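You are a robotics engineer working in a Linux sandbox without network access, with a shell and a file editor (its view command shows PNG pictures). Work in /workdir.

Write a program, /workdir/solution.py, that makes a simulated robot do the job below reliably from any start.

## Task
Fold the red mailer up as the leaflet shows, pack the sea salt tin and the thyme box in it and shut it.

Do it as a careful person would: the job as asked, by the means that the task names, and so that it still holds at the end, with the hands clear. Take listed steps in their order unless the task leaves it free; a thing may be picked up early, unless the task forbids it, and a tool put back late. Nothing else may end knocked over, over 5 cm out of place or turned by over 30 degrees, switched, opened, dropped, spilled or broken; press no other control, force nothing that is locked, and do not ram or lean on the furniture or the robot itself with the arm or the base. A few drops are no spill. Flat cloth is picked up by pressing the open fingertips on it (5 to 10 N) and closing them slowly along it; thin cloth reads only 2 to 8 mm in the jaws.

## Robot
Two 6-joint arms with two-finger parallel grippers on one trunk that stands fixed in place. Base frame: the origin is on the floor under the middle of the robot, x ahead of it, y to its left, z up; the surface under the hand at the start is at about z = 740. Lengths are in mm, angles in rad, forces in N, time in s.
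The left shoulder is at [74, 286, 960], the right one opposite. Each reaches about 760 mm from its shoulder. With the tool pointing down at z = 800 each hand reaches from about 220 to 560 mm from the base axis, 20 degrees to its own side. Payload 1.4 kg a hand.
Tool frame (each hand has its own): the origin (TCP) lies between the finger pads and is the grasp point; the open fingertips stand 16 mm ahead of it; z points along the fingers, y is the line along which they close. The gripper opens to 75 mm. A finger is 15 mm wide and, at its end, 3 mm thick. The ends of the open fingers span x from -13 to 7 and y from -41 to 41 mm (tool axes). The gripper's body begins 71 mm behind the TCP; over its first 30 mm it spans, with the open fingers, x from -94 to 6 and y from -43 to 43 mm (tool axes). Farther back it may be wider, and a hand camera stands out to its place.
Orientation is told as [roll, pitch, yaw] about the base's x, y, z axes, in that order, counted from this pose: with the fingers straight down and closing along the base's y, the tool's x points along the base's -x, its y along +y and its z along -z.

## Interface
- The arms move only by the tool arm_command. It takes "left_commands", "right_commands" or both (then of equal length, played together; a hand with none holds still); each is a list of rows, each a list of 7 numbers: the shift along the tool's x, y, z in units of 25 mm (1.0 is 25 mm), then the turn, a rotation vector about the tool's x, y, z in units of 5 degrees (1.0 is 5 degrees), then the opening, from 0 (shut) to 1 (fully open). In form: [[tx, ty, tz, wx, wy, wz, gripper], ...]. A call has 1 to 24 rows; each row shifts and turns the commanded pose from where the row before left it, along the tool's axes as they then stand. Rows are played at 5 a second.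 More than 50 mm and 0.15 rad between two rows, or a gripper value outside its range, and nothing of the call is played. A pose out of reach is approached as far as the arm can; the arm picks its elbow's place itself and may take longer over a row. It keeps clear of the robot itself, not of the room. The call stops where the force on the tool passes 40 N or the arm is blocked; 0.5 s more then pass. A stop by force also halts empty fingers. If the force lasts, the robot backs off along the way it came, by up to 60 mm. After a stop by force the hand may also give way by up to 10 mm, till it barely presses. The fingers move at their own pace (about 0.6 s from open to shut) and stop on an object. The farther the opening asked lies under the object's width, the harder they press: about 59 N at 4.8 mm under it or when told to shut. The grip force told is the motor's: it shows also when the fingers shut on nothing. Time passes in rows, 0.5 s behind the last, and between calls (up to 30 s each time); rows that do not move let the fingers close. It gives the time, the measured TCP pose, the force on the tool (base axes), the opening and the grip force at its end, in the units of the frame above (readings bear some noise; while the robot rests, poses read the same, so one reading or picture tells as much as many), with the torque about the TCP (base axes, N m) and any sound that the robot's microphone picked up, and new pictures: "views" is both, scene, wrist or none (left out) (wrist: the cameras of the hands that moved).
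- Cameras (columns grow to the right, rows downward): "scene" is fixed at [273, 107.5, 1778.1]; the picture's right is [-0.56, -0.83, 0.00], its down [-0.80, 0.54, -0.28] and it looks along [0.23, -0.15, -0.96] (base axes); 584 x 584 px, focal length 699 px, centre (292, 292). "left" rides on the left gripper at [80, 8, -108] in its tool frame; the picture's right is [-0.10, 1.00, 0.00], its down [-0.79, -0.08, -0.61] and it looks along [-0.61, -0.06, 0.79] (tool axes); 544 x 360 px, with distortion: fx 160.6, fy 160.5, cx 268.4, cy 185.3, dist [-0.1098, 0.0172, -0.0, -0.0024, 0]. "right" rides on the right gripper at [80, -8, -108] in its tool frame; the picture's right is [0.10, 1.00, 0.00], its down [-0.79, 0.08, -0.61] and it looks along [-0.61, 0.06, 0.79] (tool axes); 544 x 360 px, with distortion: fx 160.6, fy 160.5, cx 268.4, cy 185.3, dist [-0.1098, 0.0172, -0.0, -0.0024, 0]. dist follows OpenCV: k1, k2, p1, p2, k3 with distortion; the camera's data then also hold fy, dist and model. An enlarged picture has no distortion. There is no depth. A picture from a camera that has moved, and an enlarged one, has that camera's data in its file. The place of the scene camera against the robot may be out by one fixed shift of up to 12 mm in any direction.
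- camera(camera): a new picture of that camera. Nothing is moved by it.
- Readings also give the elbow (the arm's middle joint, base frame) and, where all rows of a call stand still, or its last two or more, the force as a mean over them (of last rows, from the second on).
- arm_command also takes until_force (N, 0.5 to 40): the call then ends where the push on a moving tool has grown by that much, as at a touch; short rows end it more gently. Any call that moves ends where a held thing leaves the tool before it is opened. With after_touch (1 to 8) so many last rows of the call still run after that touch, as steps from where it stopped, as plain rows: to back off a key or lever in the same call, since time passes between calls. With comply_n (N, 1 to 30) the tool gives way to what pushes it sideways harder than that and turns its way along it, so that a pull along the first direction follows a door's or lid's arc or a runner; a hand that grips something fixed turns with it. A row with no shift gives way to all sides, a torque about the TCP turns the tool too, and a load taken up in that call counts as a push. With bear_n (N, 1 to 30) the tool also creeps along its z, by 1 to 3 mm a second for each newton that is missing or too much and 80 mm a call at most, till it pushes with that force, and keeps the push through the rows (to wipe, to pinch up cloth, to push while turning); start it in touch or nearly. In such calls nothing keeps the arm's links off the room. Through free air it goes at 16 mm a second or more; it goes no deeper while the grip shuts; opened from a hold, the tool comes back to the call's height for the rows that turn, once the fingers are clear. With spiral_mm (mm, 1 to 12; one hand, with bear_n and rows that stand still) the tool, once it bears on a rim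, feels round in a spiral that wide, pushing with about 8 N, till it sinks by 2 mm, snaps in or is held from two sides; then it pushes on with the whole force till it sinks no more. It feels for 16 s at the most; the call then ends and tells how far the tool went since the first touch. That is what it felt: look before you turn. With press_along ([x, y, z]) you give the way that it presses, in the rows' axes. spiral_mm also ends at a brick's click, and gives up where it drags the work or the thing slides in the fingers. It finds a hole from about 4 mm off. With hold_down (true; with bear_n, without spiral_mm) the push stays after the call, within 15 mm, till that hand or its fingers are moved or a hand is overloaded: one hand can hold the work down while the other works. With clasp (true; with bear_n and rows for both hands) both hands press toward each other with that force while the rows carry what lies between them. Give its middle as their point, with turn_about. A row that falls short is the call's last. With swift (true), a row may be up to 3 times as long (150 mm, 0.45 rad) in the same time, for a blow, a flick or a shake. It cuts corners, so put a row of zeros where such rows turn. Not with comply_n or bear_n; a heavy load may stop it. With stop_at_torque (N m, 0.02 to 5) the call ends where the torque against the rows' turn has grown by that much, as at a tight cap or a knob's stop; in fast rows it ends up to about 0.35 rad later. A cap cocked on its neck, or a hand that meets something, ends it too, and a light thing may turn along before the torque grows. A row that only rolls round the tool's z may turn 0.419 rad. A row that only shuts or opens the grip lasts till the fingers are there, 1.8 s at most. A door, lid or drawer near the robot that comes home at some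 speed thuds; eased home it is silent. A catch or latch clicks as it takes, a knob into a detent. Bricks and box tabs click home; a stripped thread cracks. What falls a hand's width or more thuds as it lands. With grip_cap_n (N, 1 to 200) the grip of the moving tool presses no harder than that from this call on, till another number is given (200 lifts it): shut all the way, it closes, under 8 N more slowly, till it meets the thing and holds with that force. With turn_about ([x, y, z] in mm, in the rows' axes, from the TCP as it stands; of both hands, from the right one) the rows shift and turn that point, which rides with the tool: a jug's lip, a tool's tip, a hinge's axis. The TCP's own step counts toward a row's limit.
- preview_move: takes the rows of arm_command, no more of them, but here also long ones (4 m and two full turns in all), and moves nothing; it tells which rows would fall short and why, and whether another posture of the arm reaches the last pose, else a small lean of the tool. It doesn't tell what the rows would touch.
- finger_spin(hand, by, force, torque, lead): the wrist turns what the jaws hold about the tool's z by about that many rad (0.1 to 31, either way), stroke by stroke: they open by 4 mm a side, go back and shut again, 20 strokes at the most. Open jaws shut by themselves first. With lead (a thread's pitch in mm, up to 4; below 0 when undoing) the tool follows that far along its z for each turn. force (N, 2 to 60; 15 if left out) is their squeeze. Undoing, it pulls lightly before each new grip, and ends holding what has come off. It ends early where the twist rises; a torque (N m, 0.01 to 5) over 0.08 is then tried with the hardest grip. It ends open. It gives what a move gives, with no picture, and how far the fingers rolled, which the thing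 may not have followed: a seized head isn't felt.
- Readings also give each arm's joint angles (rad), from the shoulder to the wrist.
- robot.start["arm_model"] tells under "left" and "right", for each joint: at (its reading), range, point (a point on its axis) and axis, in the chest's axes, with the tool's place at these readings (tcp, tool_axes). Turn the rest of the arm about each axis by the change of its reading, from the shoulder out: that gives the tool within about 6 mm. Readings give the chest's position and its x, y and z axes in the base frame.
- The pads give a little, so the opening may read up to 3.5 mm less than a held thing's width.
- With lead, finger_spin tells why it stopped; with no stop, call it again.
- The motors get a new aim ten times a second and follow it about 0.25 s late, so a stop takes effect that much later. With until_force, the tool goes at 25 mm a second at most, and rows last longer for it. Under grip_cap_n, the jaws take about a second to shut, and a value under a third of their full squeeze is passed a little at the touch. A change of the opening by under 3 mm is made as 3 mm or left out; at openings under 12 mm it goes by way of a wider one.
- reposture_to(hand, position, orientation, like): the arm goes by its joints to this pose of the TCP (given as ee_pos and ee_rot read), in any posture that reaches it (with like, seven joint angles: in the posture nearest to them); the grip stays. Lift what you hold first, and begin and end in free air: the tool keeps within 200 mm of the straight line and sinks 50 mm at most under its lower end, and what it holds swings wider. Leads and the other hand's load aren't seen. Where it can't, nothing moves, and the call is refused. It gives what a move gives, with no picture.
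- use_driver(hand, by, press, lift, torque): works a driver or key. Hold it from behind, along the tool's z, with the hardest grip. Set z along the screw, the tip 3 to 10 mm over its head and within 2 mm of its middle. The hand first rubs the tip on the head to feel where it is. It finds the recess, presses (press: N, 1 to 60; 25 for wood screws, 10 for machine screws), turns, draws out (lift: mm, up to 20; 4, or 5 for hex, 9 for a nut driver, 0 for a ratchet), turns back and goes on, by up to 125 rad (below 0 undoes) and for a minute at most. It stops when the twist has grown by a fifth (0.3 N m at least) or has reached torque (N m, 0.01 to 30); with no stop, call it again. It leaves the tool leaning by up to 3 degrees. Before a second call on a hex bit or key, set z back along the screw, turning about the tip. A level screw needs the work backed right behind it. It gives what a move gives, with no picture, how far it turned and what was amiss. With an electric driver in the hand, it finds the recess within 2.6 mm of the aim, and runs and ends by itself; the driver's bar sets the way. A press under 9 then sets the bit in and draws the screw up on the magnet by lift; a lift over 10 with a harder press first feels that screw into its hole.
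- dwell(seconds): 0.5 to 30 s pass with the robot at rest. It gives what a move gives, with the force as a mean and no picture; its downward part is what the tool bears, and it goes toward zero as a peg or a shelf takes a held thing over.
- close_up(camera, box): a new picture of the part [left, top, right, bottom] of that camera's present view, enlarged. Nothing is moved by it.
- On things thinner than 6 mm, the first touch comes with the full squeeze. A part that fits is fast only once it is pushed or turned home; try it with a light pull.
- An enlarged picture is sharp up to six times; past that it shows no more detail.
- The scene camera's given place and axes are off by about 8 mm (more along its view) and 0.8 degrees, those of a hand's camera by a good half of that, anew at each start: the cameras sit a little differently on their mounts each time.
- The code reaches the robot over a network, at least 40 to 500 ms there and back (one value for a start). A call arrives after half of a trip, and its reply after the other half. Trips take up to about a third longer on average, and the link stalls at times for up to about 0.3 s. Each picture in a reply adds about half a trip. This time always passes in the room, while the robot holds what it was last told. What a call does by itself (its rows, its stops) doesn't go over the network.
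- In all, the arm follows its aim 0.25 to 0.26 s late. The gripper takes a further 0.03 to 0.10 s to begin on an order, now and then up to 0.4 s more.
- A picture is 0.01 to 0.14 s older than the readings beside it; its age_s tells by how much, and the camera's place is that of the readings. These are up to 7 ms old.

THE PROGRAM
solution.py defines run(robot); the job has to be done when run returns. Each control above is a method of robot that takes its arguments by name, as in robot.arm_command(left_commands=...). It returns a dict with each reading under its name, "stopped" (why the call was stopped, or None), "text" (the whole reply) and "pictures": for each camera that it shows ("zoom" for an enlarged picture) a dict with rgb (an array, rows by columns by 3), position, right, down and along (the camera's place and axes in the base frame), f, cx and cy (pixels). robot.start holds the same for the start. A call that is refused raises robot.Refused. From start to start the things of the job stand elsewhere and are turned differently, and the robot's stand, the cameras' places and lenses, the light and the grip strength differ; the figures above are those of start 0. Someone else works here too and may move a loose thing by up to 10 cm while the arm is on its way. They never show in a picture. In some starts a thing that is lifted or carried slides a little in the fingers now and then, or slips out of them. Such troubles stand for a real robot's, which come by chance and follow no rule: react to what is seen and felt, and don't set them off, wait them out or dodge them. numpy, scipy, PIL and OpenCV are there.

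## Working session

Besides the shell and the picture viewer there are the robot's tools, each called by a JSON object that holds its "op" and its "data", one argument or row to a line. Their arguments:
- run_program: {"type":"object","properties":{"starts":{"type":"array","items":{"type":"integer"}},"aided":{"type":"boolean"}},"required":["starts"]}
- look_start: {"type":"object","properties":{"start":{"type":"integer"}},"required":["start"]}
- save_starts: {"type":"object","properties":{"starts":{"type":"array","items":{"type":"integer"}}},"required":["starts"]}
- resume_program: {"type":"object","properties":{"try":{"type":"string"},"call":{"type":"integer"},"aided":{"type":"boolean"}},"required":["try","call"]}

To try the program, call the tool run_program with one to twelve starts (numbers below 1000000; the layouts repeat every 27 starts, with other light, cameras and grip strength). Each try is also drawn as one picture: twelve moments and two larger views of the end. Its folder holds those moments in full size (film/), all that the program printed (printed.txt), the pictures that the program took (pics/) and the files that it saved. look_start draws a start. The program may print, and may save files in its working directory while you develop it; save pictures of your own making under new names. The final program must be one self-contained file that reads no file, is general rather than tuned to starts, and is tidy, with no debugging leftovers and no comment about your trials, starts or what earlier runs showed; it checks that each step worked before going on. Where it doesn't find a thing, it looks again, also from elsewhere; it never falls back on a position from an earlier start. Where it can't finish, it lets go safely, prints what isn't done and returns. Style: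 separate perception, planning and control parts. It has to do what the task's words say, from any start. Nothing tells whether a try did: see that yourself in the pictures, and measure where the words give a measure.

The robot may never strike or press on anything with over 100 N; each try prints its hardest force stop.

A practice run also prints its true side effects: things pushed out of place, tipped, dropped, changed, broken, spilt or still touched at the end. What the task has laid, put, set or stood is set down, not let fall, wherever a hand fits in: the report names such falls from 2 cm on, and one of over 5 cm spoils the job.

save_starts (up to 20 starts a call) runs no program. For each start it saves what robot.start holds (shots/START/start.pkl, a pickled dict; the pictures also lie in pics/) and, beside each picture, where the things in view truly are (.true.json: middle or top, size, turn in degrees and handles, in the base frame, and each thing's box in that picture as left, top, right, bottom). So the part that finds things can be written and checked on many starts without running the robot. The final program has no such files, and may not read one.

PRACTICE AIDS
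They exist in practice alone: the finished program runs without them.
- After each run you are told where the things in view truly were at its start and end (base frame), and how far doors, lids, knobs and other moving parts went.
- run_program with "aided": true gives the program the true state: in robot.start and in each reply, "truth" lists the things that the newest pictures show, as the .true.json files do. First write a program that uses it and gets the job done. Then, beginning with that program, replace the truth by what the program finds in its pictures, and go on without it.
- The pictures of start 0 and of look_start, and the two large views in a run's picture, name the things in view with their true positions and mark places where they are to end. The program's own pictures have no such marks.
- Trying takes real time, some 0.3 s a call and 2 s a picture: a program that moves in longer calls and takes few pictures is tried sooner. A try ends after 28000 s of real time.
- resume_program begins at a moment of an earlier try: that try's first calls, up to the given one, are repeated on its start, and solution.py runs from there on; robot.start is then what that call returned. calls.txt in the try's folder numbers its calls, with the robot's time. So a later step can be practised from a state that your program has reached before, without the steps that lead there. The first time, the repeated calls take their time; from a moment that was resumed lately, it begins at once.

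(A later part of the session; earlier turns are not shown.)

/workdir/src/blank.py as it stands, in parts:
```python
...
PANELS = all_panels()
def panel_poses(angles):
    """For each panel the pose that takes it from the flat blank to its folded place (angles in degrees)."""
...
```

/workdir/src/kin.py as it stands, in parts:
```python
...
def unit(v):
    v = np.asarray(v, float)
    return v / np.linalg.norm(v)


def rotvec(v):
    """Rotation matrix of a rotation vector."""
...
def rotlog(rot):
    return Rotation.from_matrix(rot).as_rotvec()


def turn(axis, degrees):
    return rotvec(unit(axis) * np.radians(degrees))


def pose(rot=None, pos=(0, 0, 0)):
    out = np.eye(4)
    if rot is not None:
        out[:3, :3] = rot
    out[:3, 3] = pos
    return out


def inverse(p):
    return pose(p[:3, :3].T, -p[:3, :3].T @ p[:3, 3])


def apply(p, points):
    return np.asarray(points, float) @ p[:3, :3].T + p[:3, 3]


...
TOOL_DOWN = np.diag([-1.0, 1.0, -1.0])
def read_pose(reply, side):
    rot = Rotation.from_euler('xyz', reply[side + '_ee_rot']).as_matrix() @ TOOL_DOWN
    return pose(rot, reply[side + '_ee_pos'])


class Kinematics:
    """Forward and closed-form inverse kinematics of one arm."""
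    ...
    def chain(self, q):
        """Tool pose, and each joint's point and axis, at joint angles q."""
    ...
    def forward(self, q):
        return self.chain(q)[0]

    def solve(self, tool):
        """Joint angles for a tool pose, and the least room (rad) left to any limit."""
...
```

```bash
cd /workdir; cat exp/base.py; cat exp/cal9.py; cat exp/e8.py; head -60 runs/016_start9/printed.txt; ls runs
```

```text
import pickle
np.set_printoptions(precision=3,suppress=True,linewidth=200)
FR=np.array([.009,.024,.020,.021,.017,.016])
KP=np.array([80,80,80,10,10,10.])
def grav(k,q):
    T,p,a=k.chain(q)
    ms=[(1,(p[1]+p[2])/2,1.4),(2,(p[2]+p[3])/2,1.0),(3,(p[3]+p[4])/2,.45),(4,p[5],.4),(5,apply(T,[-40,0,-90]),.7)]
    return np.array([sum(np.cross((c-p[j])/1000,[0,0,-9.81*m])@a[j] for l,c,m in ms if l>=j) for j in range(6)])
class Rig:
    def __init__(s,robot):
        s.robot=robot; s.r=robot.start
        am=robot.start.get('arm_model') or pickle.load(open('/workdir/shots/0/start.pkl','rb'))['arm_model']
        s.K={h:Kinematics(am[h],np.array([0,0,960.])) for h in('left','right')}
        s.cmd={h:read_pose(s.r,h) for h in s.K}; s.aim=dict(s.cmd); s.ff={h:np.zeros(6) for h in s.K}; s.g={h:1.0 for h in s.K}
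        s.force={h:np.zeros(3) for h in s.K}; s.log=[]; s.truth={}; s.note(s.r)
    def note(s,r):
        for t in r.get('truth',[]): s.truth[t['name'].replace('red mailer ','')]=t
    def q(s,h): return np.array(s.r[h+'_joint angles'])[s.K[h].USED]
    def motor(s,h,P):
        c=np.array(CAL[h]); P=pose(None,-c[18:21])@P; q,room=s.K[h].solve(P)
        return q-(c[:6]+c[6:12]*grav(s.K[h],q))/1000,room
    def true(s,h):
        c=np.array(CAL[h]); q=s.K[h].solve(read_pose(s.r,h))[0]
        return pose(None,c[18:21])@s.K[h].forward(q+(c[:6]+c[6:12]*grav(s.K[h],q)+c[12:18]*s.ff[h]/FR)/1000)
    def path(s,h,way,step=25,force=(0,0,0),**kw):
        Ps=[];A=s.aim[h]
        for P in way:
            d=inverse(A)@P; w=rotlog(d[:3,:3]); n=int(max(np.linalg.norm(d[:3,3])/step,np.linalg.norm(w)/.09))+1
            Ps+=[A@pose(rotvec(w*i/n),d[:3,3]*i/n) for i in range(1,n+1)]; A=P
        K=s.K[h]; q0=s.motor(h,s.aim[h])[0]; f0=s.force[h]; s.force[h]=np.array(force,float); rows=[]; prev=s.cmd[h]
        for ii,P in enumerate(Ps):
            q,room=s.motor(h,P); F=f0+(s.force[h]-f0)*(ii+1)/len(Ps); T,pp,aa=K.chain(q); dF=np.cross(aa,(apply(T,[0,0,16])-pp)/1000)@F/KP
            if room<0.03 and ii==len(Ps)-1: print('ROOM',h,round(room,2),q)
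            s.ff[h]=np.clip(s.ff[h]+(q-q0)*20,-FR,FR); q0=q
            B=K.forward(q+dF+s.ff[h]*(1-np.array(CAL[h][12:18])/1000/FR)); e=inverse(prev)@B
            n=int(max(np.linalg.norm(e[:3,3])/49,np.linalg.norm(rotlog(e[:3,:3]))/.148))+1; p0=prev
            for i in range(1,n+1):
                C=p0@pose(rotvec(rotlog(e[:3,:3])*i/n),e[:3,3]*i/n); f=inverse(prev)@C; prev=C
                rows.append([*map(float,f[:3,3]/25),*map(float,np.degrees(rotlog(f[:3,:3]))/5),s.g[h]])
        s.aim[h]=A; s.cmd[h]=prev
        for i in range(0,len(rows),24):
            s.r=s.robot.arm_command(**{h+'_commands':rows[i:i+24]},**kw)
            if s.r['stopped']: print('STOP',s.r['stopped'])
            extra=[l for l in s.r['text'].split('\n') if not l.startswith(('left','right','chest','clock'))]
            if extra: print('  >>',extra)
        s.log.append(dict(h=h,cmd=prev,aim=A,r={k:v for k,v in s.r.items() if k!='pictures'}))
        return s.r
    def go(s,h,P,**kw): return s.path(h,[P],**kw)
    def err(s,h): return (apply(s.true(h),[0,0,16])-apply(s.aim[h],[0,0,16])).round(1)
    def look(s,cam='scene'):
        r=s.robot.camera(camera=cam); s.note(r); return r
    def zoom(s,c,half=200):
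        p=s.scene if hasattr(s,'scene') else s.robot.start['pictures']['scene']; d=np.array(c)-p['position']; z=d@p['along']
        x=p['cx']+p['f']*(d@p['right'])/z; y=p['cy']+p['f']*(d@p['down'])/z; r=p['f']*half/z
        r=s.robot.close_up(camera='scene',box=[int(x-r),int(y-r),int(x+r),int(y+r)]); s.note(r); return r
    def M(s):
        t=s.truth['red mailer']; return pose(turn(Z,t['yaw']),[*t['centre'][:2],740])
    def angles(s):
        t=s.truth['red mailer']
        return str(t['centre'])+' '+str(t['yaw'])+' '+str(t['tilt'])+' '+' '.join(''.join(w[0] for w in k.split())+'=%.1f'%t['now'] for k,t in s.truth.items() if abs(t.get('now',0))>0.5)
    def save(s): pickle.dump(s.log,open('log.pkl','wb'))
def tool(tip,z,x,at=(0,0,16)):
    z=unit(z); x=unit(np.array(x,float)-z*(z@np.array(x,float))); R=np.stack([x,np.cross(z,x),z],1)
    return pose(R,np.array(tip,float)-R@np.array(at,float))
def scoop(g,h,M,edge,out,ori,at=(0,0,16),top=12):
    "edge: point on cut edge (mailer frame), out: outward dir, ori(p)->tool pose in mailer frame"
    e=np.array([*edge,0.]); o=np.array([*out,0.]); F=lambda a,b=0:M[:3,:3]@(-a*o-b*Z); R=lambda d,w:M@ori(e+o*d+Z*w)
    g.path(h,[R(8,40)]); g.path(h,[R(7,-1.5)],step=6)
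    g.go(h,R(0,-1.5),force=F(2),step=2); g.path(h,[R(0,-1.5)]*3,force=F(6,1))
    g.path(h,[R(0,2)],force=F(6),step=.6); g.go(h,R(0,top),force=F(4),step=1.5)
CAL={'left': [-7.29, -11.68, -3.73, -8.27, -11.68, -5.5, 0.0, 0.91, 2.52, 5.45, -1.09, -0.5, -3.81, -1.62, -0.71, -1.84, -1.99, -1.46, -0.1, 1.47, -2.19], 'right': [7.42, -18.07, 4.91, 21.51, 34.23, 8.08, 0.0, 1.06, 1.65, 6.23, 3.97, -0.49, -3.76, -2.73, -1.01, -0.6, -0.94, -1.2, 8.59, 2.9, -2.5]}
def run(robot):
    g=Rig(robot); M=g.M(); D=lambda *v:M[:3,:3]@np.array(v,float)
    g.g['right']=0
    L=lambda u,v,w: M@tool([u,v,w],[.6,0,-1],[-1,0,0])
    g.path('left',[L(-10,50,80)]); g.path('left',[L(-10,50,3)],step=10); g.go('left',L(-10,50,3),force=(0,0,-5))
    g.go('left',L(-37,-10,3),force=(0,0,-5),step=10); g.go('left',L(-37,-10,40)); g.zoom(M[:3,3]); print('drag',g.angles()); M=g.M()
    g.path('left',[L(-50,0,40)]); g.path('left',[L(-50,0,3)],step=10); g.go('left',L(-50,0,3),force=(0,0,-20))
    at=(0,0,16)
    def rep(t,c=(20,-100,10),pic=1):
        if pic: g.zoom(apply(M,c),110)
        print(t,apply(inverse(M)@g.true('right'),at).round(1),np.degrees(rotlog(g.aim['right'][:3,:3].T@g.true('right')[:3,:3])).round(),g.angles()[22:] if pic else '')
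    arc=lambda a,r:[25,-52.5-r*np.cos(np.radians(a)),r*np.sin(np.radians(a))]
    for t0 in (0,-12):
        O=lambda p,a=t0: M@tool(p,[0,np.sin(np.radians(a)),-np.cos(np.radians(a))],[1,0,0])
        g.path('right',[O([25,-121,40])]); g.path('right',[O([25,-119,-1.5])],step=6); rep('down',pic=0)
        g.go('right',O([25,-113,-1.5]),force=D(0,2,0),step=2); rep('2N',pic=0)
        g.path('right',[O([25,-113,-1.5])]*3,force=D(0,7,-1)); rep('7N',pic=0)
        for w in (1,4,9): g.path('right',[O([25,-113,w])],force=D(0,7,0),step=1); rep(w)
        for a in (18,28,38): g.path('right',[O(arc(a,60.5),t0-a/3)],force=D(0,6*np.cos(np.radians(a-20)),-6*np.sin(np.radians(a-20))),step=3); rep(a)
        g.path('right',[O([25,-130,40])]); rep('rel')
        if g.truth['front wall']['now']>4: break
    O=lambda p,a=-8: M@tool(p,[-np.sin(np.radians(a)),.45,-np.cos(np.radians(a))],[0,-1,0],(6,0,16)); at=(6,0,16); c=(70,150,10)
    g.path('right',[O([136,170,100]),O([136,170,40])]); g.path('right',[O([134,170,-1.5])],step=6); rep('down',pic=0)
    g.go('right',O([129,170,-1.5]),force=D(-2,0,0),step=2); g.path('right',[O([129,170,-1.5])]*3,force=D(-4,0,0)); rep('4N',c)
    for w in (2,10,25,45,65): g.path('right',[O([129-w*w/1000,52+np.sqrt(118**2-w*w),w])],force=D(-3.5,0,0),step=1 if w<11 else 4); rep(w,c)
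    g.path('right',[O([170,170,60])]); rep('rel',c); print(g.angles())
    g.save()
drag [381.0, -9.0, 742.0] -90.0 0 
down [  29.6 -122.6    0.6] [-1. -0.  0.] 
2N [  30.5 -117.3    0.9] [-1. -0.  1.] 
7N [  30.5 -117.1    0.9] [-1. -0.  1.] 
1 [  31.4 -117.7   -0.7] [-1.  0.  1.] 90.0 0 
4 [  31.7 -117.3   -0.4] [-1.  0.  1.] 90.0 0 
9 [  32.1 -117.4   -0. ] [-1.  0.  1.] 90.0 0 
18 [  32.1 -118.5    0.1] [3. 1. 0.] 90.0 0 
28 [  32.1 -118.5    0.1] [6. 1. 0.] 90.0 0 
38 [  32.1 -118.5    0.1] [10.  1.  0.] 90.0 0 
rel [  42.9 -165.3   -5.3] [1. 4. 0.] 90.0 0 
  >> ['the right forearm leant on something, up to 8 N']
down [  41.1 -153.1  -36.6] [0. 2. 1.] 
  >> ['the right forearm leant on something, up to 6 N']
2N [  41.8 -153.6  -36.8] [0. 2. 1.] 
  >> ['the right forearm leant on something, up to 6 N']
7N [  41.8 -153.5  -36.8] [0. 2. 1.] 
  >> ['the right forearm leant on something, up to 6 N']
1 [  43.5 -152.8  -35.7] [-0.  3.  1.] 90.0 0 
4 [  43.6 -152.5  -35.2] [-0.  3.  1.] 90.0 0 
9 [  45.9 -153.6  -33.1] [-0.  3.  1.] 90.0 0 
  >> ['the right forearm leant on something, up to 7 N']
18 [  44.6 -162.8  -27.6] [2. 3. 1.] 90.0 0 
  >> ['the right forearm leant on something, up to 7 N']
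28 [  44.5 -162.8  -27.5] [5. 3. 1.] 90.0 0 
  >> ['the right forearm leant on something, up to 7 N']
38 [  44.4 -162.7  -27.5] [9. 3. 1.] 90.0 0 
  >> ['the right forearm leant on something, up to 7 N']
rel [  48.5 -192.4  -25.2] [-2.  5.  2.] 90.0 0 
STOP stopped in row 14 (right hand): the force on the tool passed its limit at 40 N (the readings are from after the stop); the commanded pose is now the measured one
  >> ['the right forearm leant on something, up to 15 N', 'stops so far: 1, the hardest at 40 N', 'stopped in row 14 (right hand): the force on the tool passed its limit at 40 N (the readings are from after the stop); the commanded pose is now the measured one']
  >> ['stops so far: 1, the hardest at 40 N']
down [  66.9 -155.8   -9.2] [-28.  33. -33.] 
  >> ['stops so far: 1, the hardest at 40 N']
  >> ['stops so far: 1, the hardest at 40 N']
4N [  59.4 -159.6  -11.4] [-29.  32. -32.] 90.0 0 
  >> ['stops so far: 1, the hardest at 40 N']
2 [  54.2 -147.4   -2.5] [-30.  31. -31.] 90.0 0 
  >> ['stops so far: 1, the hardest at 40 N']
10 [  56.2 -144.6    4. ] [-29.  32. -31.] 90.0 0 
  >> ['stops so far: 1, the hardest at 40 N']
25 [  55.9 -137.9   16.9] [-29.  32. -31.] 90.0 0 
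  >> ['stops so far: 1, the hardest at 40 N']
45 [  68.3 -142.2   31.9] [-29.  34. -32.] 90.0 0 
  >> ['stops so far: 1, the hardest at 40 N']
65 [  72.  -139.2   51.9] [-29.  34. -32.] 90.0 0 
  >> ['stops so far: 1, the hardest at 40 N']
rel [103.6 -93.5  12.7] [-28.  32. -33.] 90.0 0 
[382.0, -9.0, 741.0] -90.0 0 
003_start2
005_start13
006_start9
007_start36
007_start63
007_start9
008_start9
009_start9
010_start9
011_start9
012_start9
013_start9
014_start9
015_start9
016_start9
```

View /workdir/start0/pics/000_scene.png

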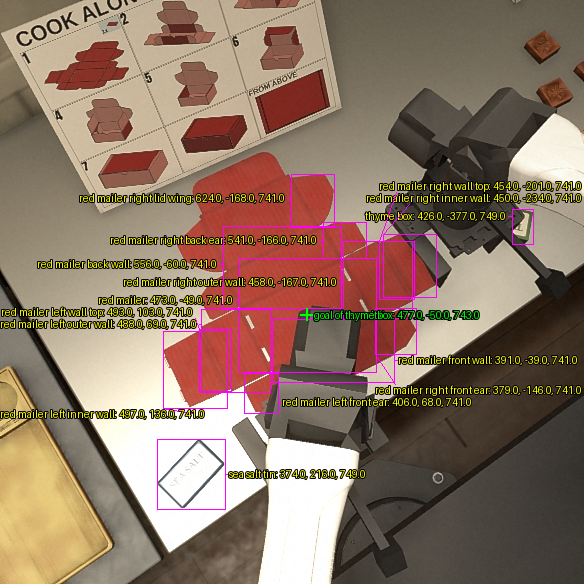

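```bash
cd /workdir; ls runs/016_start9 runs/016_start9/film runs/016_start9/pics; cat runs/016_start9/calls.txt | head -40; cat mont.py; ls pics exp
```

```text
runs/016_start9:
calls.txt
film
film.png
log.pkl
pics
printed.txt
solution.py

runs/016_start9/film:
00_0s.png
01_7s.png
02_12s.png
03_25s.png
04_30s.png
05_35s.png
06_40s.png
07_46s.png
08_51s.png
09_64s.png
10_70s.png
11_72s.png

runs/016_start9/pics:
000_left.json
000_left.png
000_right.json
000_right.png
000_scene.json
000_scene.png
007_zoom.json
007_zoom.png
018_zoom.json
018_zoom.png
021_zoom.json
021_zoom.png
023_zoom.json
023_zoom.png
026_zoom.json
026_zoom.png
028_zoom.json
028_zoom.png
030_zoom.json
030_zoom.png
032_zoom.json
032_zoom.png
040_zoom.json
040_zoom.png
042_zoom.json
042_zoom.png
044_zoom.json
044_zoom.png
047_zoom.json
047_zoom.png
049_zoom.json
049_zoom.png
052_zoom.json
052_zoom.png
054_zoom.json
054_zoom.png
060_zoom.json
060_zoom.png
062_zoom.json
062_zoom.png
065_zoom.json
065_zoom.png
067_zoom.json
067_zoom.png
069_zoom.json
069_zoom.png
072_zoom.json
072_zoom.png
074_zoom.json
074_zoom.png
1 4.6 s arm_command
2 6.9 s arm_command
3 7.8 s arm_command
4 9.8 s arm_command
5 11.0 s arm_command
6 11.2 s close_up
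7 12.4 s arm_command
8 13.9 s arm_command
9 15.0 s arm_command
10 19.7 s arm_command
11 21.8 s arm_command
12 22.8 s arm_command
13 23.7 s arm_command
14 24.6 s arm_command
15 24.7 s close_up
16 26.3 s arm_command
17 26.5 s close_up
18 28.4 s arm_command
19 28.6 s close_up
20 30.2 s arm_command
21 30.3 s close_up
22 31.9 s arm_command
23 32.1 s close_up
24 33.6 s arm_command
25 33.8 s close_up
26 35.1 s arm_command
27 35.3 s close_up
28 36.7 s arm_command
29 38.8 s arm_command
30 39.6 s arm_command
31 40.5 s arm_command
32 41.8 s arm_command
33 41.9 s close_up
34 43.3 s arm_command
35 43.5 s close_up
36 45.4 s arm_command
37 45.6 s close_up
38 47.2 s arm_command
39 47.3 s close_up
40 48.9 s arm_command
import sys, cv2, numpy as np
def mont(files, out, cols=3, scale=1.0, label=True):
    ims=[]
    for f in files:
        im=cv2.imread(f) if isinstance(f,str) else f
        if scale!=1: im=cv2.resize(im,None,fx=scale,fy=scale,interpolation=cv2.INTER_AREA if scale<1 else cv2.INTER_CUBIC)
        if label and isinstance(f,str): cv2.putText(im,f[-34:],(3,14),0,0.45,(0,255,255),1)
        ims.append(im)
    h=max(i.shape[0] for i in ims); w=max(i.shape[1] for i in ims)
    rows=(len(ims)+cols-1)//cols
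    M=np.zeros((rows*h,cols*w,3),np.uint8)
    for k,i in enumerate(ims):
        M[k//cols*h:k//cols*h+i.shape[0],k%cols*w:k%cols*w+i.shape[1]]=i
    cv2.imwrite(out,M)
if __name__=='__main__':
    mont(sys.argv[4:],sys.argv[1],int(sys.argv[2]),float(sys.argv[3]))
exp:
base.py
cal1.pkl
cal1.py
cal2.py
cal3.py
cal9.py
e1.py
e2.py
e3.py
e4.py
e5.py
e6.py
e7.py
e8.py

pics:
```

View /workdir/runs/016_start9/film.png

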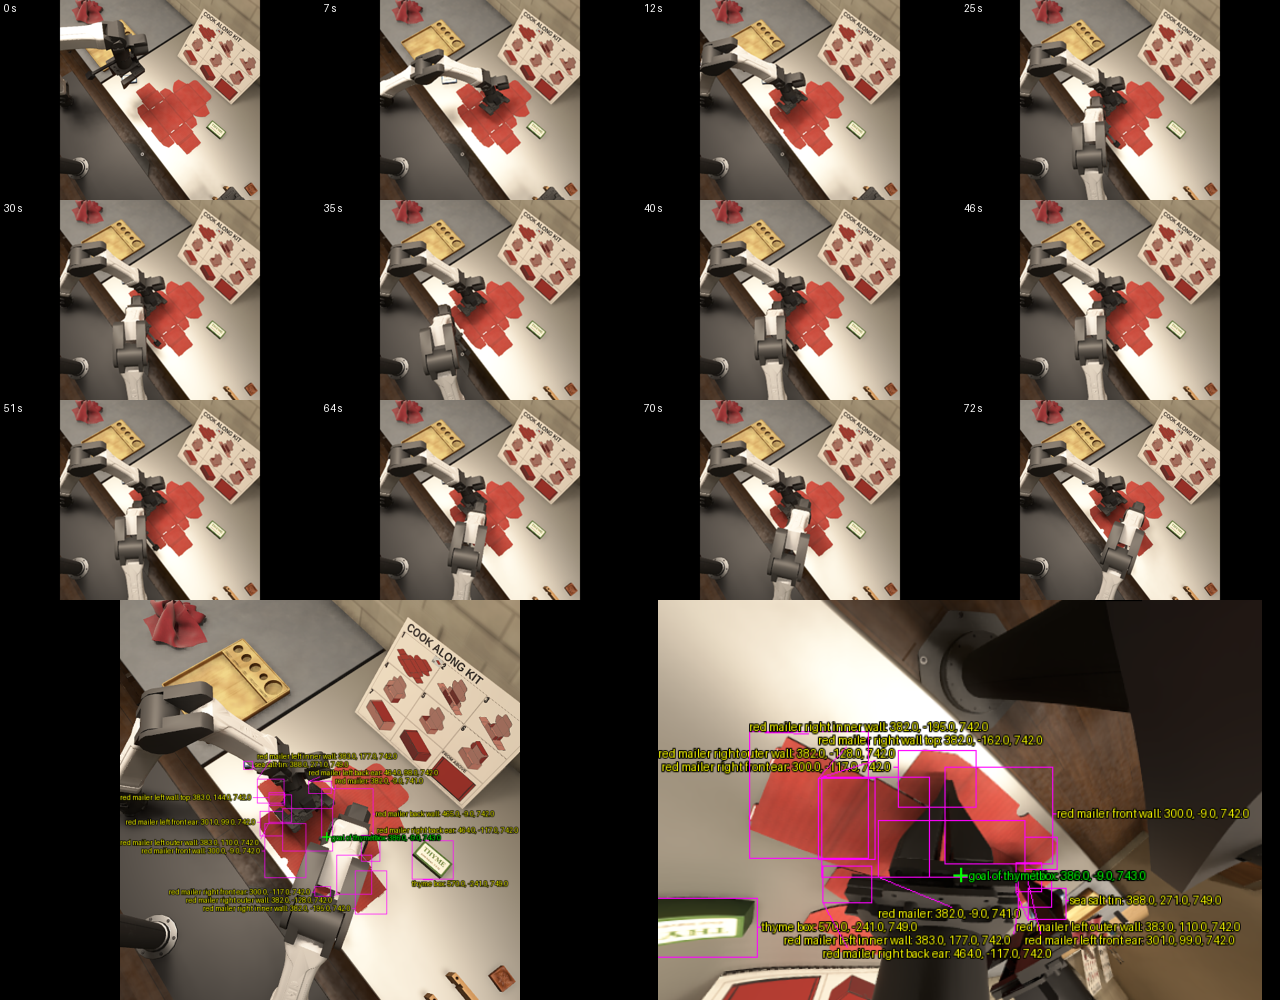

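```bash
cd /workdir; python3 -c "
import pickle,numpy as np
np.set_printoptions(precision=1,suppress=True)
L=pickle.load(open('runs/016_start9/log.pkl','rb'))
for i,l in enumerate(L[:20]):
    h=l['h']; print(i,h,l['cmd'][:3,3],l['r'][h+'_ee_pos'],l['r'][h+'_wrist_force'])
print(L[11]['r']['text']); print(L[16]['r']['text']); print([k for k in L[16]['r']])
"
```

```text
0 left [470.   -8.4 830.7] [467.7, -10.5, 834.6] [-13.0, 6.0, -1.0]
1 left [466.1  -6.  743.9] [469.4, -10.9, 760.5] [1.5, -1.3, 5.1]
2 left [451.4   7.6 722.9] [469.2, -10.6, 759.3] [1.2, -0.8, 10.0]
3 left [395.9  24.9 748.2] [421.3, 11.1, 761.8] [8.6, -2.9, 1.7]
4 left [412.    9.4 811.1] [415.2, 12.6, 802.0] [-0.2, 1.3, -4.1]
5 left [384.7  47.2 802.4] [381.0, 52.6, 795.8] [6.1, -5.1, -2.2]
6 left [375.9  52.7 745.8] [379.4, 52.5, 759.8] [-1.3, 0.7, 4.1]
7 left [321.2 104.1 698.2] [376.7, 55.7, 754.5] [-8.0, 1.5, 26.4]
8 right [253.5 -17.  790.6] [249.9, -29.0, 797.7] [-4.4, -7.9, 0.2]
9 right [252.6 -37.5 742.2] [252.6, -34.3, 755.6] [-0.7, 3.0, 6.8]
10 right [274.7 -27.7 751.3] [258.3, -34.8, 756.3] [-4.6, -5.7, 2.4]
11 right [304.1 -19.3 755.7] [258.5, -34.8, 756.3] [-4.4, -5.5, 1.8]
12 right [310.7 -10.5 779.1] [258.6, -34.7, 756.3] [-4.7, -5.9, 2.3]
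13 right [310.6 -10.7 782.1] [259.0, -35.0, 756.6] [-5.3, -4.8, 1.2]
14 right [310.4 -11.  787.1] [258.9, -35.4, 757.0] [-4.0, -3.8, 0.4]
15 right [304.4 -20.2 774.5] [257.5, -36.2, 755.4] [-5.1, -3.8, 6.4]
16 right [309.7 -21.  780.8] [257.6, -36.2, 755.4] [-4.8, -4.2, 5.7]
17 right [315.8 -22.1 785.8] [257.6, -36.2, 755.4] [-4.9, -5.0, 6.1]
18 right [243.1 -26.2 800.5] [206.7, -44.6, 750.6] [2.6, 5.2, -5.1]
19 right [257.9 -30.6 792.2] [224.7, -47.0, 750.9] [-5.0, -6.2, 1.7]
clock: 23.7
left_ee_pos: [376.7, 56.0, 754.2]
left_ee_rot: [-0.021, -0.511, -1.565]
left_wrist_force: [-7.0, 1.6, 25.2]
left_moment: [-0.07, -0.96, 0.19]
left_finger_gap: 74.6
left_finger_force: 0.1
left_joint angles: [0.56, 0.649, 0.0, 1.946, 0.272, 1.133, -0.949]
left_elbow: [211.9, 204.0, 1170.0]
right_ee_pos: [258.5, -34.8, 756.3]
right_ee_rot: [0.035, -0.04, 1.557]
right_wrist_force: [-4.4, -5.5, 1.8]
right_moment: [0.04, 0.08, -0.05]
right_finger_gap: 0.0
right_finger_force: 37.3
right_joint angles: [0.976, 0.649, 0.0, 1.913, 0.565, 1.52, -0.581]
right_elbow: [160.9, -151.2, 1170.1]
right hand out of reach, approached as far as the arm can: row 1 (row 1: the arm would meet the other arm; short by 10.0 mm and 0.035 rad)
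right joints allow a turn about the tool's z of: [0.0, -1.396]
chest position: [-0.3, 0.0, 960.0]
chest axes: [[1.0, 0.0, 0.0005], [0.0, 1.0, 0.0], [-0.0005, 0.0, 1.0]]
clock: 31.9
left_ee_pos: [377.0, 55.9, 754.3]
left_ee_rot: [-0.021, -0.513, -1.567]
left_wrist_force: [-6.8, 1.5, 26.0]
left_moment: [-0.09, -0.98, 0.22]
left_finger_gap: 74.6
left_finger_force: 0.0
left_joint angles: [0.56, 0.649, 0.0, 1.946, 0.274, 1.131, -0.951]
left_elbow: [211.9, 204.0, 1170.0]
right_ee_pos: [257.6, -36.2, 755.4]
right_ee_rot: [0.068, -0.024, 1.565]
right_wrist_force: [-4.8, -4.2, 5.7]
right_moment: [0.06, -0.1, -0.08]
right_finger_gap: 0.0
right_finger_force: 37.4
right_joint angles: [0.969, 0.67, 0.0, 1.881, 0.607, 1.501, -0.6]
right_elbow: [163.8, -148.0, 1166.9]
right joints allow a turn about the tool's z of: [0.0, -1.396]
chest position: [-0.3, 0.0, 960.0]
chest axes: [[1.0, 0.0, 0.0005], [0.0, 1.0, 0.0], [-0.0005, 0.0, 1.0]]
['stopped', 'text', 'clock', 'left_ee_pos', 'left_ee_rot', 'left_wrist_force', 'left_moment', 'left_finger_gap', 'left_finger_force', 'left_joint angles', 'left_elbow', 'right_ee_pos', 'right_ee_rot', 'right_wrist_force', 'right_moment', 'right_finger_gap', 'right_finger_force', 'right_joint angles', 'right_elbow', "right joints allow a turn about the tool's z of", 'chest position', 'chest axes', 'truth']
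```

```bash
cd /workdir
mkdir -p off; cat > off/chk.py <<'E'
import sys,pickle,numpy as np,cv2
exec(open('/workdir/src/kin.py').read()); exec(open('/workdir/src/blank.py').read())
np.set_printoptions(precision=2,suppress=True,linewidth=200)
am=pickle.load(open('/workdir/shots/0/start.pkl','rb'))['arm_model']
K={h:Kinematics(am[h],np.array([0,0,960.])) for h in('left','right')}
def box(lo,hi,d=12):
    g=[np.linspace(a,b,max(2,int((b-a)/d)+1)) for a,b in zip(lo,hi)]
    P=np.stack(np.meshgrid(*g,indexing='ij'),-1).reshape(-1,3)
    return P[(np.isclose(P,lo)|np.isclose(P,hi)).any(1)]
def finger():
    P=[]
    for z in np.arange(16,-55,-5.):
        xb=np.interp(-z,[-16,0,25,40,48],[-4,-16,-45,-65,-92]); t=np.interp(16-z,[0,35,60,70],[2.5,9,24,26])
        for x in np.linspace(xb,6,int((6-xb)/7)+2): P+=[(x,0,z),(x,t,z)]
    return np.array(P)
FING=finger()
BODY=np.vstack([box((-94,-43,-101),(6,43,-58)),[(-44+32*np.cos(a),32*np.sin(a),z) for a in np.arange(0,6.28,.5) for z in range(-100,-200,-14)]])
CAM=np.vstack([box((0,-12,-135),(60,12,-120)),box((58,-26,-140),(104,26,-100))])
def hand_parts(T,gap):
    f=FING+[0,gap/2,0]
    return dict(f1=apply(T,f),f2=apply(T,f*[1,-1,1]),body=apply(T,BODY),cam=apply(T,CAM))
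def arm_spheres(h,T):
    q,room=K[h].solve(T); _,p,a=K[h].chain(q); S=[]
    for A,B,r in((p[1],p[2],42),(p[2],p[3],38),(p[3],p[4],42)):
        S+=[(*(A+(B-A)*t),r) for t in np.linspace(0,1,int(np.linalg.norm(B-A)/25)+2)]
    return np.array(S),q,room
def poly_dist(P,poly):
    a=poly; b=np.roll(poly,-1,0); d=b-a; w=P[:,None,:2]-a
    t=np.clip((w*d).sum(2)/(d*d).sum(1),0,1); e=np.linalg.norm(w-t[...,None]*d,axis=2).min(1)
    c=((a[:,1]>P[:,None,1])!=(b[:,1]>P[:,None,1]))&(w[...,0]<d[:,0]*w[...,1]/np.where(d[:,1]==0,1e-9,d[:,1]))
    e[c.sum(1)%2==1]=0
    return np.hypot(e,P[:,2]-1.5)-1.5
def card_dist(P,M,ang,skip=()):
    ps=panel_poses(ang); best=(1e9,None)
    for n,pn in PANELS.items():
        if n in skip: continue
        d=poly_dist(apply(inverse(M@ps[n]),P),pn[3]).min()
        if d<best[0]: best=(d,n)
    return best
def tool(tip,z,x,at=(0,0,16)):
    z=unit(z); x=unit(np.array(x,float)-z*(z@np.array(x,float))); R=np.stack([x,np.cross(z,x),z],1)
    return pose(R,np.array(tip,float)-R@np.array(at,float))
def MM(x=360,y=0,yaw=-90): return pose(turn(Z,yaw),[x,y,740])
def check(h,T,gap,M,ang,skip=()):
    S,q,room=arm_spheres(h,T); H=hand_parts(T,gap); rest=np.vstack([H['body'],H['cam']]); F=np.vstack([H['f1'],H['f2']])
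    tab=min(rest[:,2].min(),(S[:,2]-S[:,3]).min())-740
    A=np.vstack([np.c_[rest,np.zeros(len(rest))],S[12:]])
    plate=(np.linalg.norm(np.maximum(0,np.c_[A[:,0]-158,abs(A[:,2]-904)-11,abs(A[:,1])-400]),axis=1)-A[:,3]).min()
    return dict(room=room,q=q,tab=tab,ftab=F[:,2].min()-740,plate=plate,body=card_dist(rest,M,ang),fing=card_dist(F,M,ang,skip))
def fmt(c): return 'room %.2f tab %.0f ftab %.0f plate %.0f body %.0f %s fing %.0f %s q %s'%(c['room'],c['tab'],c['ftab'],c['plate'],*c['body'],*c['fing'],c['q'])
def arms_dist(TL,gl,TR,gr):
    A=[]
    for h,T,g in(('left',TL,gl),('right',TR,gr)):
        P=np.vstack(list(hand_parts(T,g).values())); A.append(np.vstack([np.c_[P,np.zeros(len(P))],arm_spheres(h,T)[0]]))
    from scipy.spatial.distance import cdist
    return (cdist(A[0][:,:3],A[1][:,:3])-A[0][:,3:]-A[1][:,3]).min()
def draw(M,ang,hands,eye=(-500,-250,450),size=420,span=520):
    from scipy.spatial import ConvexHull
    c=M[:3,3]+[0,0,80]; al=-unit(eye); rt=unit(np.cross(al,Z)); dn=np.cross(al,rt); R=np.stack([rt,dn,al],1)
    im=np.full((size,size,3),235,np.uint8); zb=np.full((size,size),1e9); yy,xx=np.mgrid[:size,:size]
    def face(P,col,edge=False):
        Q=(P-c)@R; Q[:,:2]=Q[:,:2]*size/span+size/2
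        n=np.cross(Q-Q.mean(0),np.roll(Q,-1,0)-Q.mean(0)).sum(0)
        if abs(n[2])<1e-6: return
        m=np.zeros((size,size),np.uint8); cv2.fillPoly(m,[Q[:,:2].round().astype(np.int32)],1)
        if edge: cv2.polylines(m,[Q[:,:2].round().astype(np.int32)],True,2)
        z=np.clip(Q[0,2]-(n[0]*(xx-Q[0,0])+n[1]*(yy-Q[0,1]))/n[2],Q[:,2].min(),Q[:,2].max()); k=(m>0)&(z<zb); zb[k]=z[k]
        im[k]=np.array(col)*(.5+.5*abs(unit(n)@unit([.3,.6,.7]))); im[k&(m==2)]=0
    ps=panel_poses(ang)
    for n,pn in PANELS.items(): face(apply(M@ps[n],np.c_[pn[3],np.full(len(pn[3]),1.5)]),(70,70,240),True)
    for h,T,g in hands:
        H=hand_parts(T,g); parts=[H['f1'][:60],H['f1'][50:],H['f2'][:60],H['f2'][50:],H['body'][:-104],H['body'][-104:],H['cam']]
        for P in parts:
            for s in ConvexHull(P).simplices: face(P[s].copy(),(150,130,110))
        for s in arm_spheres(h,T)[0]: face(s[:3]+s[3]*np.array([rt*np.cos(a)+dn*np.sin(a) for a in np.arange(0,6.28,.5)]),(210,210,210),True)
    return im
def sheet(ims,f,cols=3):
    ims=list(ims)
    while len(ims)%cols: ims.append(ims[0]*0)
    cv2.imwrite(f,np.vstack([np.hstack(ims[i:i+cols]) for i in range(0,len(ims),cols)]))
E
cat > off/t1.py <<'E'
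exec(open('/workdir/off/chk.py').read())
print(K['right'].range)
M=MM()
# front wall grasp, right hand
for lean in (0,20,35):
  for xs in (1,-1):
    print('front lean',lean,'x',xs)
    G=tool([45,-90,1.5],[-np.sin(np.radians(lean)),np.cos(np.radians(lean)),0],[xs,0,0])
    for th in (35,50,90,120,145):
        a={'front':th}; T=M@panel_poses(a)['front']@G
        print(' ',th,fmt(check('right',T,3,M,a,('front',('front_ear',1)))))
E
python3 off/t1.py
```

```text
[[-2.58  3.02]
 [-1.54  2.06]
 [ 0.03  3.05]
 [-1.54  1.54]
 [ 0.03  3.11]
 [-2.06  2.06]]
front lean 0 x 1
  35 room 0.61 tab 30 ftab 20 plate -42 body 50 front fing 36 floor q [ 1.35  0.66  2.3  -0.13  2.5  -0.37]
  50 room 0.81 tab 59 ftab 28 plate -20 body 50 front fing 36 floor q [ 1.23  0.53  2.24  0.09  2.22 -0.43]
  90 room 0.78 tab 113 ftab 39 plate 106 body 50 front fing 36 floor q [ 0.88  0.63  1.75  0.76  1.57 -0.69]
  120 room 0.10 tab 77 ftab 32 plate 152 body 50 front fing 29 floor q [ 0.7   1.11  1.02  1.43  1.24 -0.94]
  145 room -0.58 tab 30 ftab 20 plate 98 body 27 back fing 17 floor q [ 0.61  1.65  0.24  2.11  1.08 -1.19]
front lean 0 x -1
  35 room -0.57 tab 30 ftab 20 plate -42 body 50 front fing 36 floor q [ 1.26  0.55  2.7  -0.51  2.47  2.63]
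  50 room -0.50 tab 59 ftab 28 plate -16 body 50 front fing 36 floor q [ 1.1   0.34  2.62 -0.18  2.18  2.56]
  90 room -0.22 tab 113 ftab 39 plate 106 body 50 front fing 36 floor q [0.71 0.44 2.07 0.63 1.57 2.28]
  120 room 0.02 tab 77 ftab 32 plate 171 body 50 front fing 29 floor q [0.53 0.91 1.42 1.28 1.31 2.04]
  145 room -0.61 tab 30 ftab 20 plate 119 body 27 back fing 17 floor q [0.46 1.66 0.24 2.15 1.2  1.85]
front lean 20 x 1
  35 room 0.36 tab 26 ftab 19 plate -42 body 44 front fing 34 floor q [ 1.3   0.62  2.69 -0.96  2.28 -0.75]
  50 room 0.43 tab 54 ftab 26 plate -13 body 44 front fing 34 floor q [ 1.15  0.38  2.63 -0.52  2.   -0.69]
  90 room 0.97 tab 106 ftab 37 plate 106 body 44 front fing 34 floor q [ 0.76  0.43  2.08  0.38  1.32 -0.78]
  120 room 0.45 tab 71 ftab 30 plate 169 body 44 front fing 27 floor q [ 0.58  0.89  1.41  1.09  1.   -0.97]
  145 room -0.49 tab 26 ftab 19 plate 115 body 23 back fing 16 floor q [ 0.5   1.64  0.24  2.02  0.84 -1.19]
front lean 20 x -1
  35 room -0.12 tab 9 ftab 18 plate -42 body 34 ('front_ear', 1) fing 35 floor q [ 1.04  0.89  2.93 -1.58  2.08  2.17]
  50 room -0.17 tab 31 ftab 27 plate -18 body 34 ('front_ear', 1) fing 35 floor q [ 0.89  0.46  2.89 -0.94  1.83  2.23]
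  90 room -0.09 tab 76 ftab 38 plate 107 body 34 ('front_ear', 1) fing 35 floor q [0.55 0.38 2.32 0.25 1.27 2.15]
  120 room 0.07 tab 45 ftab 31 plate 163 body 34 ('front_ear', 1) fing 28 floor q [0.41 0.8  1.72 0.97 1.04 1.99]
  145 room -0.09 tab 9 ftab 18 plate 160 body 6 ('inner', 1) fing 15 ('top', 1) q [0.36 1.29 1.07 1.62 0.94 1.82]
front lean 35 x 1
  35 room -0.03 tab 21 ftab 18 plate -42 body 34 front fing 33 floor q [ 1.19  0.81  2.87 -1.56  2.   -0.95]
  50 room 0.22 tab 41 ftab 25 plate -14 body 34 front fing 33 floor q [ 1.03  0.42  2.83 -0.99  1.73 -0.84]
  90 room 0.77 tab 74 ftab 36 plate 106 body 34 front fing 33 floor q [ 0.65  0.35  2.29  0.1   1.09 -0.83]
  120 room 0.70 tab 52 ftab 29 plate 167 body 34 front fing 26 floor q [ 0.49  0.78  1.66  0.83  0.8  -0.97]
  145 room -0.06 tab 21 ftab 18 plate 150 body 18 ('outer', 1) fing 15 floor q [ 0.42  1.33  0.89  1.6   0.65 -1.18]
front lean 35 x -1
  35 room -0.52 tab -8 ftab 2 plate -38 body 19 ('front_ear', 1) fing 34 floor q [ 0.78  1.2   2.92 -2.05  1.64  1.99]
  50 room -0.01 tab 8 ftab 14 plate -41 body 19 ('front_ear', 1) fing 34 floor q [ 0.67  0.75  2.93 -1.42  1.45  2.07]
  90 room -0.03 tab 46 ftab 37 plate 101 body 19 ('front_ear', 1) fing 34 floor q [ 0.43  0.45  2.45 -0.04  1.02  2.08]
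  120 room 0.09 tab 18 ftab 21 plate 162 body 15 ('inner', 1) fing 18 ('inner', 1) q [0.34 0.78 1.9  0.72 0.83 1.97]
  145 room 0.16 tab -8 ftab 2 plate 174 body -1 ('inner', 1) fing -1 ('inner', 1) q [0.29 1.19 1.37 1.37 0.73 1.82]
```

```bash
cd /workdir; cat > off/t2.py <<'E'
exec(open('/workdir/off/chk.py').read())
M=MM(340)
E=('back_ear',1)
for lean in (30,45,60):
  for xs in (1,-1):
    print('lean',lean,'x',xs)
    s,c=np.sin(np.radians(lean)),np.cos(np.radians(lean))
    G=tool([104,86,1.5],[-s,-c,0],[xs,0,0])
    for th,e in ((0,45),(30,20),(60,5),(90,0),(120,0),(140,0),(140,-10)):
        a={'back':th,E:e}; T=M@panel_poses(a)[E]@G
        print(' ',th,e,fmt(check('right',T,3,M,a,(E,))))
E
python3 off/t2.py
```

```text
lean 30 x 1
  0 45 room -0.99 tab -47 ftab -37 plate 130 body -1 lid fing -1 ('wing', 1) q [ 0.29  1.79  0.24  2.23  0.94 -0.58]
  30 20 room -0.45 tab 31 ftab 21 plate 138 body -1 ('wing', 1) fing -1 ('wing', 1) q [ 0.28  1.63  0.24  1.98  0.88 -0.93]
  60 5 room 0.33 tab 65 ftab 27 plate 190 body 1 ('wing', 1) fing -1 ('wing', 1) q [ 0.32  1.02  1.19  1.21  0.93 -1.11]
  90 0 room 0.95 tab 83 ftab 32 plate 192 body 5 lid fing -0 lid q [ 0.41  0.52  1.98  0.41  1.09 -1.11]
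  120 0 room 0.47 tab 59 ftab 26 plate 69 body 5 lid fing -0 lid q [ 0.56  0.34  2.58 -0.48  1.38 -1.08]
  140 0 room 0.24 tab 29 ftab 18 plate -17 body 5 lid fing -0 lid q [ 0.7   0.64  2.81 -1.29  1.62 -1.14]
  140 -10 room 0.27 tab 38 ftab 21 plate -3 body -1 ('wing', 1) fing -1 ('wing', 1) q [ 0.68  0.54  2.78 -1.08  1.57 -1.3 ]
lean 30 x -1
  0 45 room -0.79 tab -26 ftab 8 plate 139 body -1 tuck fing 12 back q [0.22 1.72 0.24 2.32 1.01 2.52]
  30 20 room -0.20 tab 32 ftab 21 plate 165 body 3 tuck fing 12 back q [0.17 1.36 0.83 1.73 0.96 2.1 ]
  60 5 room 0.21 tab 30 ftab 28 plate 201 body -0 tuck fing 8 ('wing', 1) q [0.16 0.96 1.49 1.08 0.98 1.85]
  90 0 room 0.26 tab 52 ftab 33 plate 181 body -1 tuck fing 8 ('wing', 1) q [0.2  0.6  2.09 0.34 1.06 1.8 ]
  120 0 room 0.24 tab 24 ftab 26 plate 71 body -2 tuck fing 8 ('wing', 1) q [ 0.26  0.5   2.62 -0.61  1.19  1.82]
  140 0 room 0.09 tab 1 ftab 9 plate 5 body -2 tuck fing 7 ('inner', 1) q [ 0.32  0.83  2.8  -1.44  1.3   1.78]
  140 -10 room 0.30 tab 20 ftab 22 plate 26 body 1 tuck fing 10 ('wing', 1) q [ 0.3   0.65  2.76 -1.13  1.28  1.6 ]
lean 45 x 1
  0 45 room -0.56 tab -25 ftab -17 plate 137 body -1 ('wing', 1) fing -1 ('wing', 1) q [ 0.25  1.72  0.24  2.03  0.85 -0.43]
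  30 20 room -0.13 tab 30 ftab 20 plate 154 body -0 ('wing', 1) fing -1 ('wing', 1) q [ 0.22  1.47  0.55  1.67  0.72 -0.85]
  60 5 room 0.55 tab 33 ftab 26 plate 202 body 1 ('wing', 1) fing -1 ('wing', 1) q [ 0.23  0.93  1.43  0.98  0.72 -1.13]
  90 0 room 0.79 tab 43 ftab 31 plate 182 body 5 ('wing', 1) fing -0 ('wing', 1) q [ 0.29  0.52  2.09  0.25  0.83 -1.18]
  120 0 room 0.40 tab 25 ftab 25 plate 60 body 5 ('wing', 1) fing -0 ('wing', 1) q [ 0.39  0.41  2.66 -0.7   1.03 -1.17]
  140 0 room -0.02 tab 9 ftab 17 plate -13 body 5 ('wing', 1) fing -0 ('wing', 1) q [ 0.49  0.79  2.85 -1.55  1.19 -1.24]
  140 -10 room 0.24 tab 32 ftab 20 plate 6 body -1 ('wing', 1) fing -1 ('wing', 1) q [ 0.47  0.6   2.81 -1.19  1.15 -1.43]
lean 45 x -1
  0 45 room -0.61 tab 3 ftab 9 plate 152 body 34 ('wing', 1) fing 13 back q [0.19 1.52 0.53 1.97 0.9  2.66]
  30 20 room -0.11 tab 17 ftab 20 plate 185 body 26 ('wing', 1) fing 13 back q [0.11 1.14 1.31 1.32 0.77 2.17]
  60 5 room 0.24 tab 3 ftab 6 plate 198 body 23 ('inner', 1) fing 13 back q [0.1  0.95 1.65 0.88 0.75 1.82]
  90 0 room 0.34 tab 21 ftab 16 plate 171 body 20 ('inner', 1) fing 13 ('inner', 1) q [0.11 0.71 2.11 0.21 0.79 1.72]
  120 0 room 0.34 tab -3 ftab 1 plate 84 body 1 ('inner', 1) fing -0 ('inner', 1) q [ 0.13  0.69  2.54 -0.71  0.86  1.72]
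  140 0 room 0.10 tab -19 ftab -10 plate 36 body -1 ('inner', 1) fing -1 ('inner', 1) q [ 0.15  0.95  2.67 -1.44  0.91  1.7 ]
  140 -10 room 0.43 tab -0 ftab 8 plate 60 body 5 ('inner', 1) fing 6 ('inner', 1) q [ 0.15  0.75  2.62 -1.03  0.9   1.47]
lean 60 x 1
  0 45 room -0.24 tab -3 ftab 3 plate 142 body 11 ('wing', 1) fing 3 ('wing', 1) q [ 0.21  1.66  0.24  1.78  0.79 -0.23]
  30 20 room 0.46 tab 25 ftab 19 plate 185 body 4 ('wing', 1) fing 1 ('wing', 1) q [ 0.15  1.13  1.23  1.08  0.56 -0.69]
  60 5 room 0.46 tab -3 ftab 25 plate 203 body 3 ('wing', 1) fing -0 ('wing', 1) q [ 0.15  0.88  1.64  0.73  0.49 -1.1 ]
  90 0 room 0.52 tab 3 ftab 30 plate 170 body 6 ('wing', 1) fing -0 ('wing', 1) q [ 0.18  0.59  2.16  0.09  0.55 -1.22]
  120 0 room 0.41 tab -10 ftab 24 plate 61 body 6 ('wing', 1) fing -0 ('wing', 1) q [ 0.24  0.57  2.64 -0.87  0.67 -1.24]
  140 0 room -0.11 tab -17 ftab 17 plate 7 body 6 ('wing', 1) fing -0 ('wing', 1) q [ 0.28  0.92  2.78 -1.64  0.76 -1.31]
  140 -10 room 0.32 tab 6 ftab 20 plate 31 body 2 ('wing', 1) fing 3 ('wing', 1) q [ 0.27  0.67  2.74 -1.12  0.73 -1.57]
lean 60 x -1
  0 45 room -0.81 tab 28 ftab 10 plate 188 body 44 ('back_ear', 1) fing 15 back q [0.18 1.09 1.3  1.31 0.81 2.87]
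  30 20 room -0.26 tab -0 ftab 9 plate 193 body 4 ('inner', 1) fing 6 ('inner', 1) q [0.08 0.99 1.68 0.88 0.59 2.32]
  60 5 room 0.23 tab -24 ftab -18 plate 187 body -1 ('inner', 1) fing -1 ('inner', 1) q [0.05 0.99 1.79 0.65 0.51 1.83]
  90 0 room 0.39 tab -9 ftab -12 plate 164 body -1 ('inner', 1) fing -1 ('inner', 1) q [0.05 0.87 2.08 0.11 0.53 1.67]
  120 0 room 0.40 tab -29 ftab -24 plate 107 body -1 ('inner', 1) fing -1 ('inner', 1) q [ 0.06  0.88  2.41 -0.75  0.55  1.66]
  140 0 room 0.19 tab -38 ftab -28 plate 76 body -1 ('inner', 1) fing -1 ('inner', 1) q [ 0.06  1.06  2.49 -1.34  0.57  1.64]
  140 -10 room 0.55 tab -21 ftab -11 plate 80 body -1 ('inner', 1) fing -1 ('inner', 1) q [ 0.07  0.86  2.43 -0.81  0.59  1.33]
```

```bash
cd /workdir; cat > exp/e9.py <<'E'
import pickle
def run(robot):
    r=robot.start; K={h:Kinematics(r['arm_model'][h],np.array([0,0,960.])) for h in('left','right')}
    cmd={h:read_pose(r,h) for h in K}; rng=np.random.default_rng(1); log=[]
    def goq(Q,n,still=0):
        rows={}
        for h in K:
            q0=K[h].solve(cmd[h])[0]; rows[h+'_commands']=R=[]
            for i in range(1,n+1):
                C=K[h].forward(q0+(Q[h]-q0)*i/n); f=inverse(cmd[h])@C; cmd[h]=C
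                R.append([*map(float,f[:3,3]/25),*map(float,np.degrees(rotlog(f[:3,:3]))/5),1.0])
        r=robot.arm_command(**rows)
        if r['stopped'] or 'out of reach' in r['text']: print(r['text'][-400:])
        log.append({h:(Q[h].copy(),K[h].solve(read_pose(r,h))[0],r[h+'_joint angles'],r[h+'_wrist_force'],r[h+'_moment']) for h in K}|{'n':n,'t':r['clock']})
    for k in range(14):
        Q={}
        for h,s in(('left',1),('right',-1)):
            while 1:
                T=pose(rotvec(rng.normal(0,.35,3))@TOOL_DOWN,[rng.uniform(320,500),s*rng.uniform(170,260),rng.uniform(850,900)])
                q,room=K[h].solve(T)
                if room>.35 and s*apply(T,[-44,0,-166])[1]>150 and apply(T,[-44,0,-166])[0]>300: break
            Q[h]=q
        goq(Q,16); goq(Q,1)
        for j in range(6):
            for h in K: Q[h]=Q[h]+rng.choice([-1,1],6)*.06*(1 if j%2==0 else 0) if j%2==0 else back[h]
            if j%2==0: back={h:log[-1][h][0] for h in K}
            goq(Q,[3,3,3,3,10,10][j])
        d={h:np.sign(Q[h]-log[-2][h][0]) for h in K}
        for j in range(4):
            for h in K: Q[h]=Q[h]+d[h]*.002
            goq(Q,1)
    pickle.dump(log,open('log.pkl','wb'))
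E
cat src/kin.py exp/e9.py > solution.py
```

```text
(no output)
```

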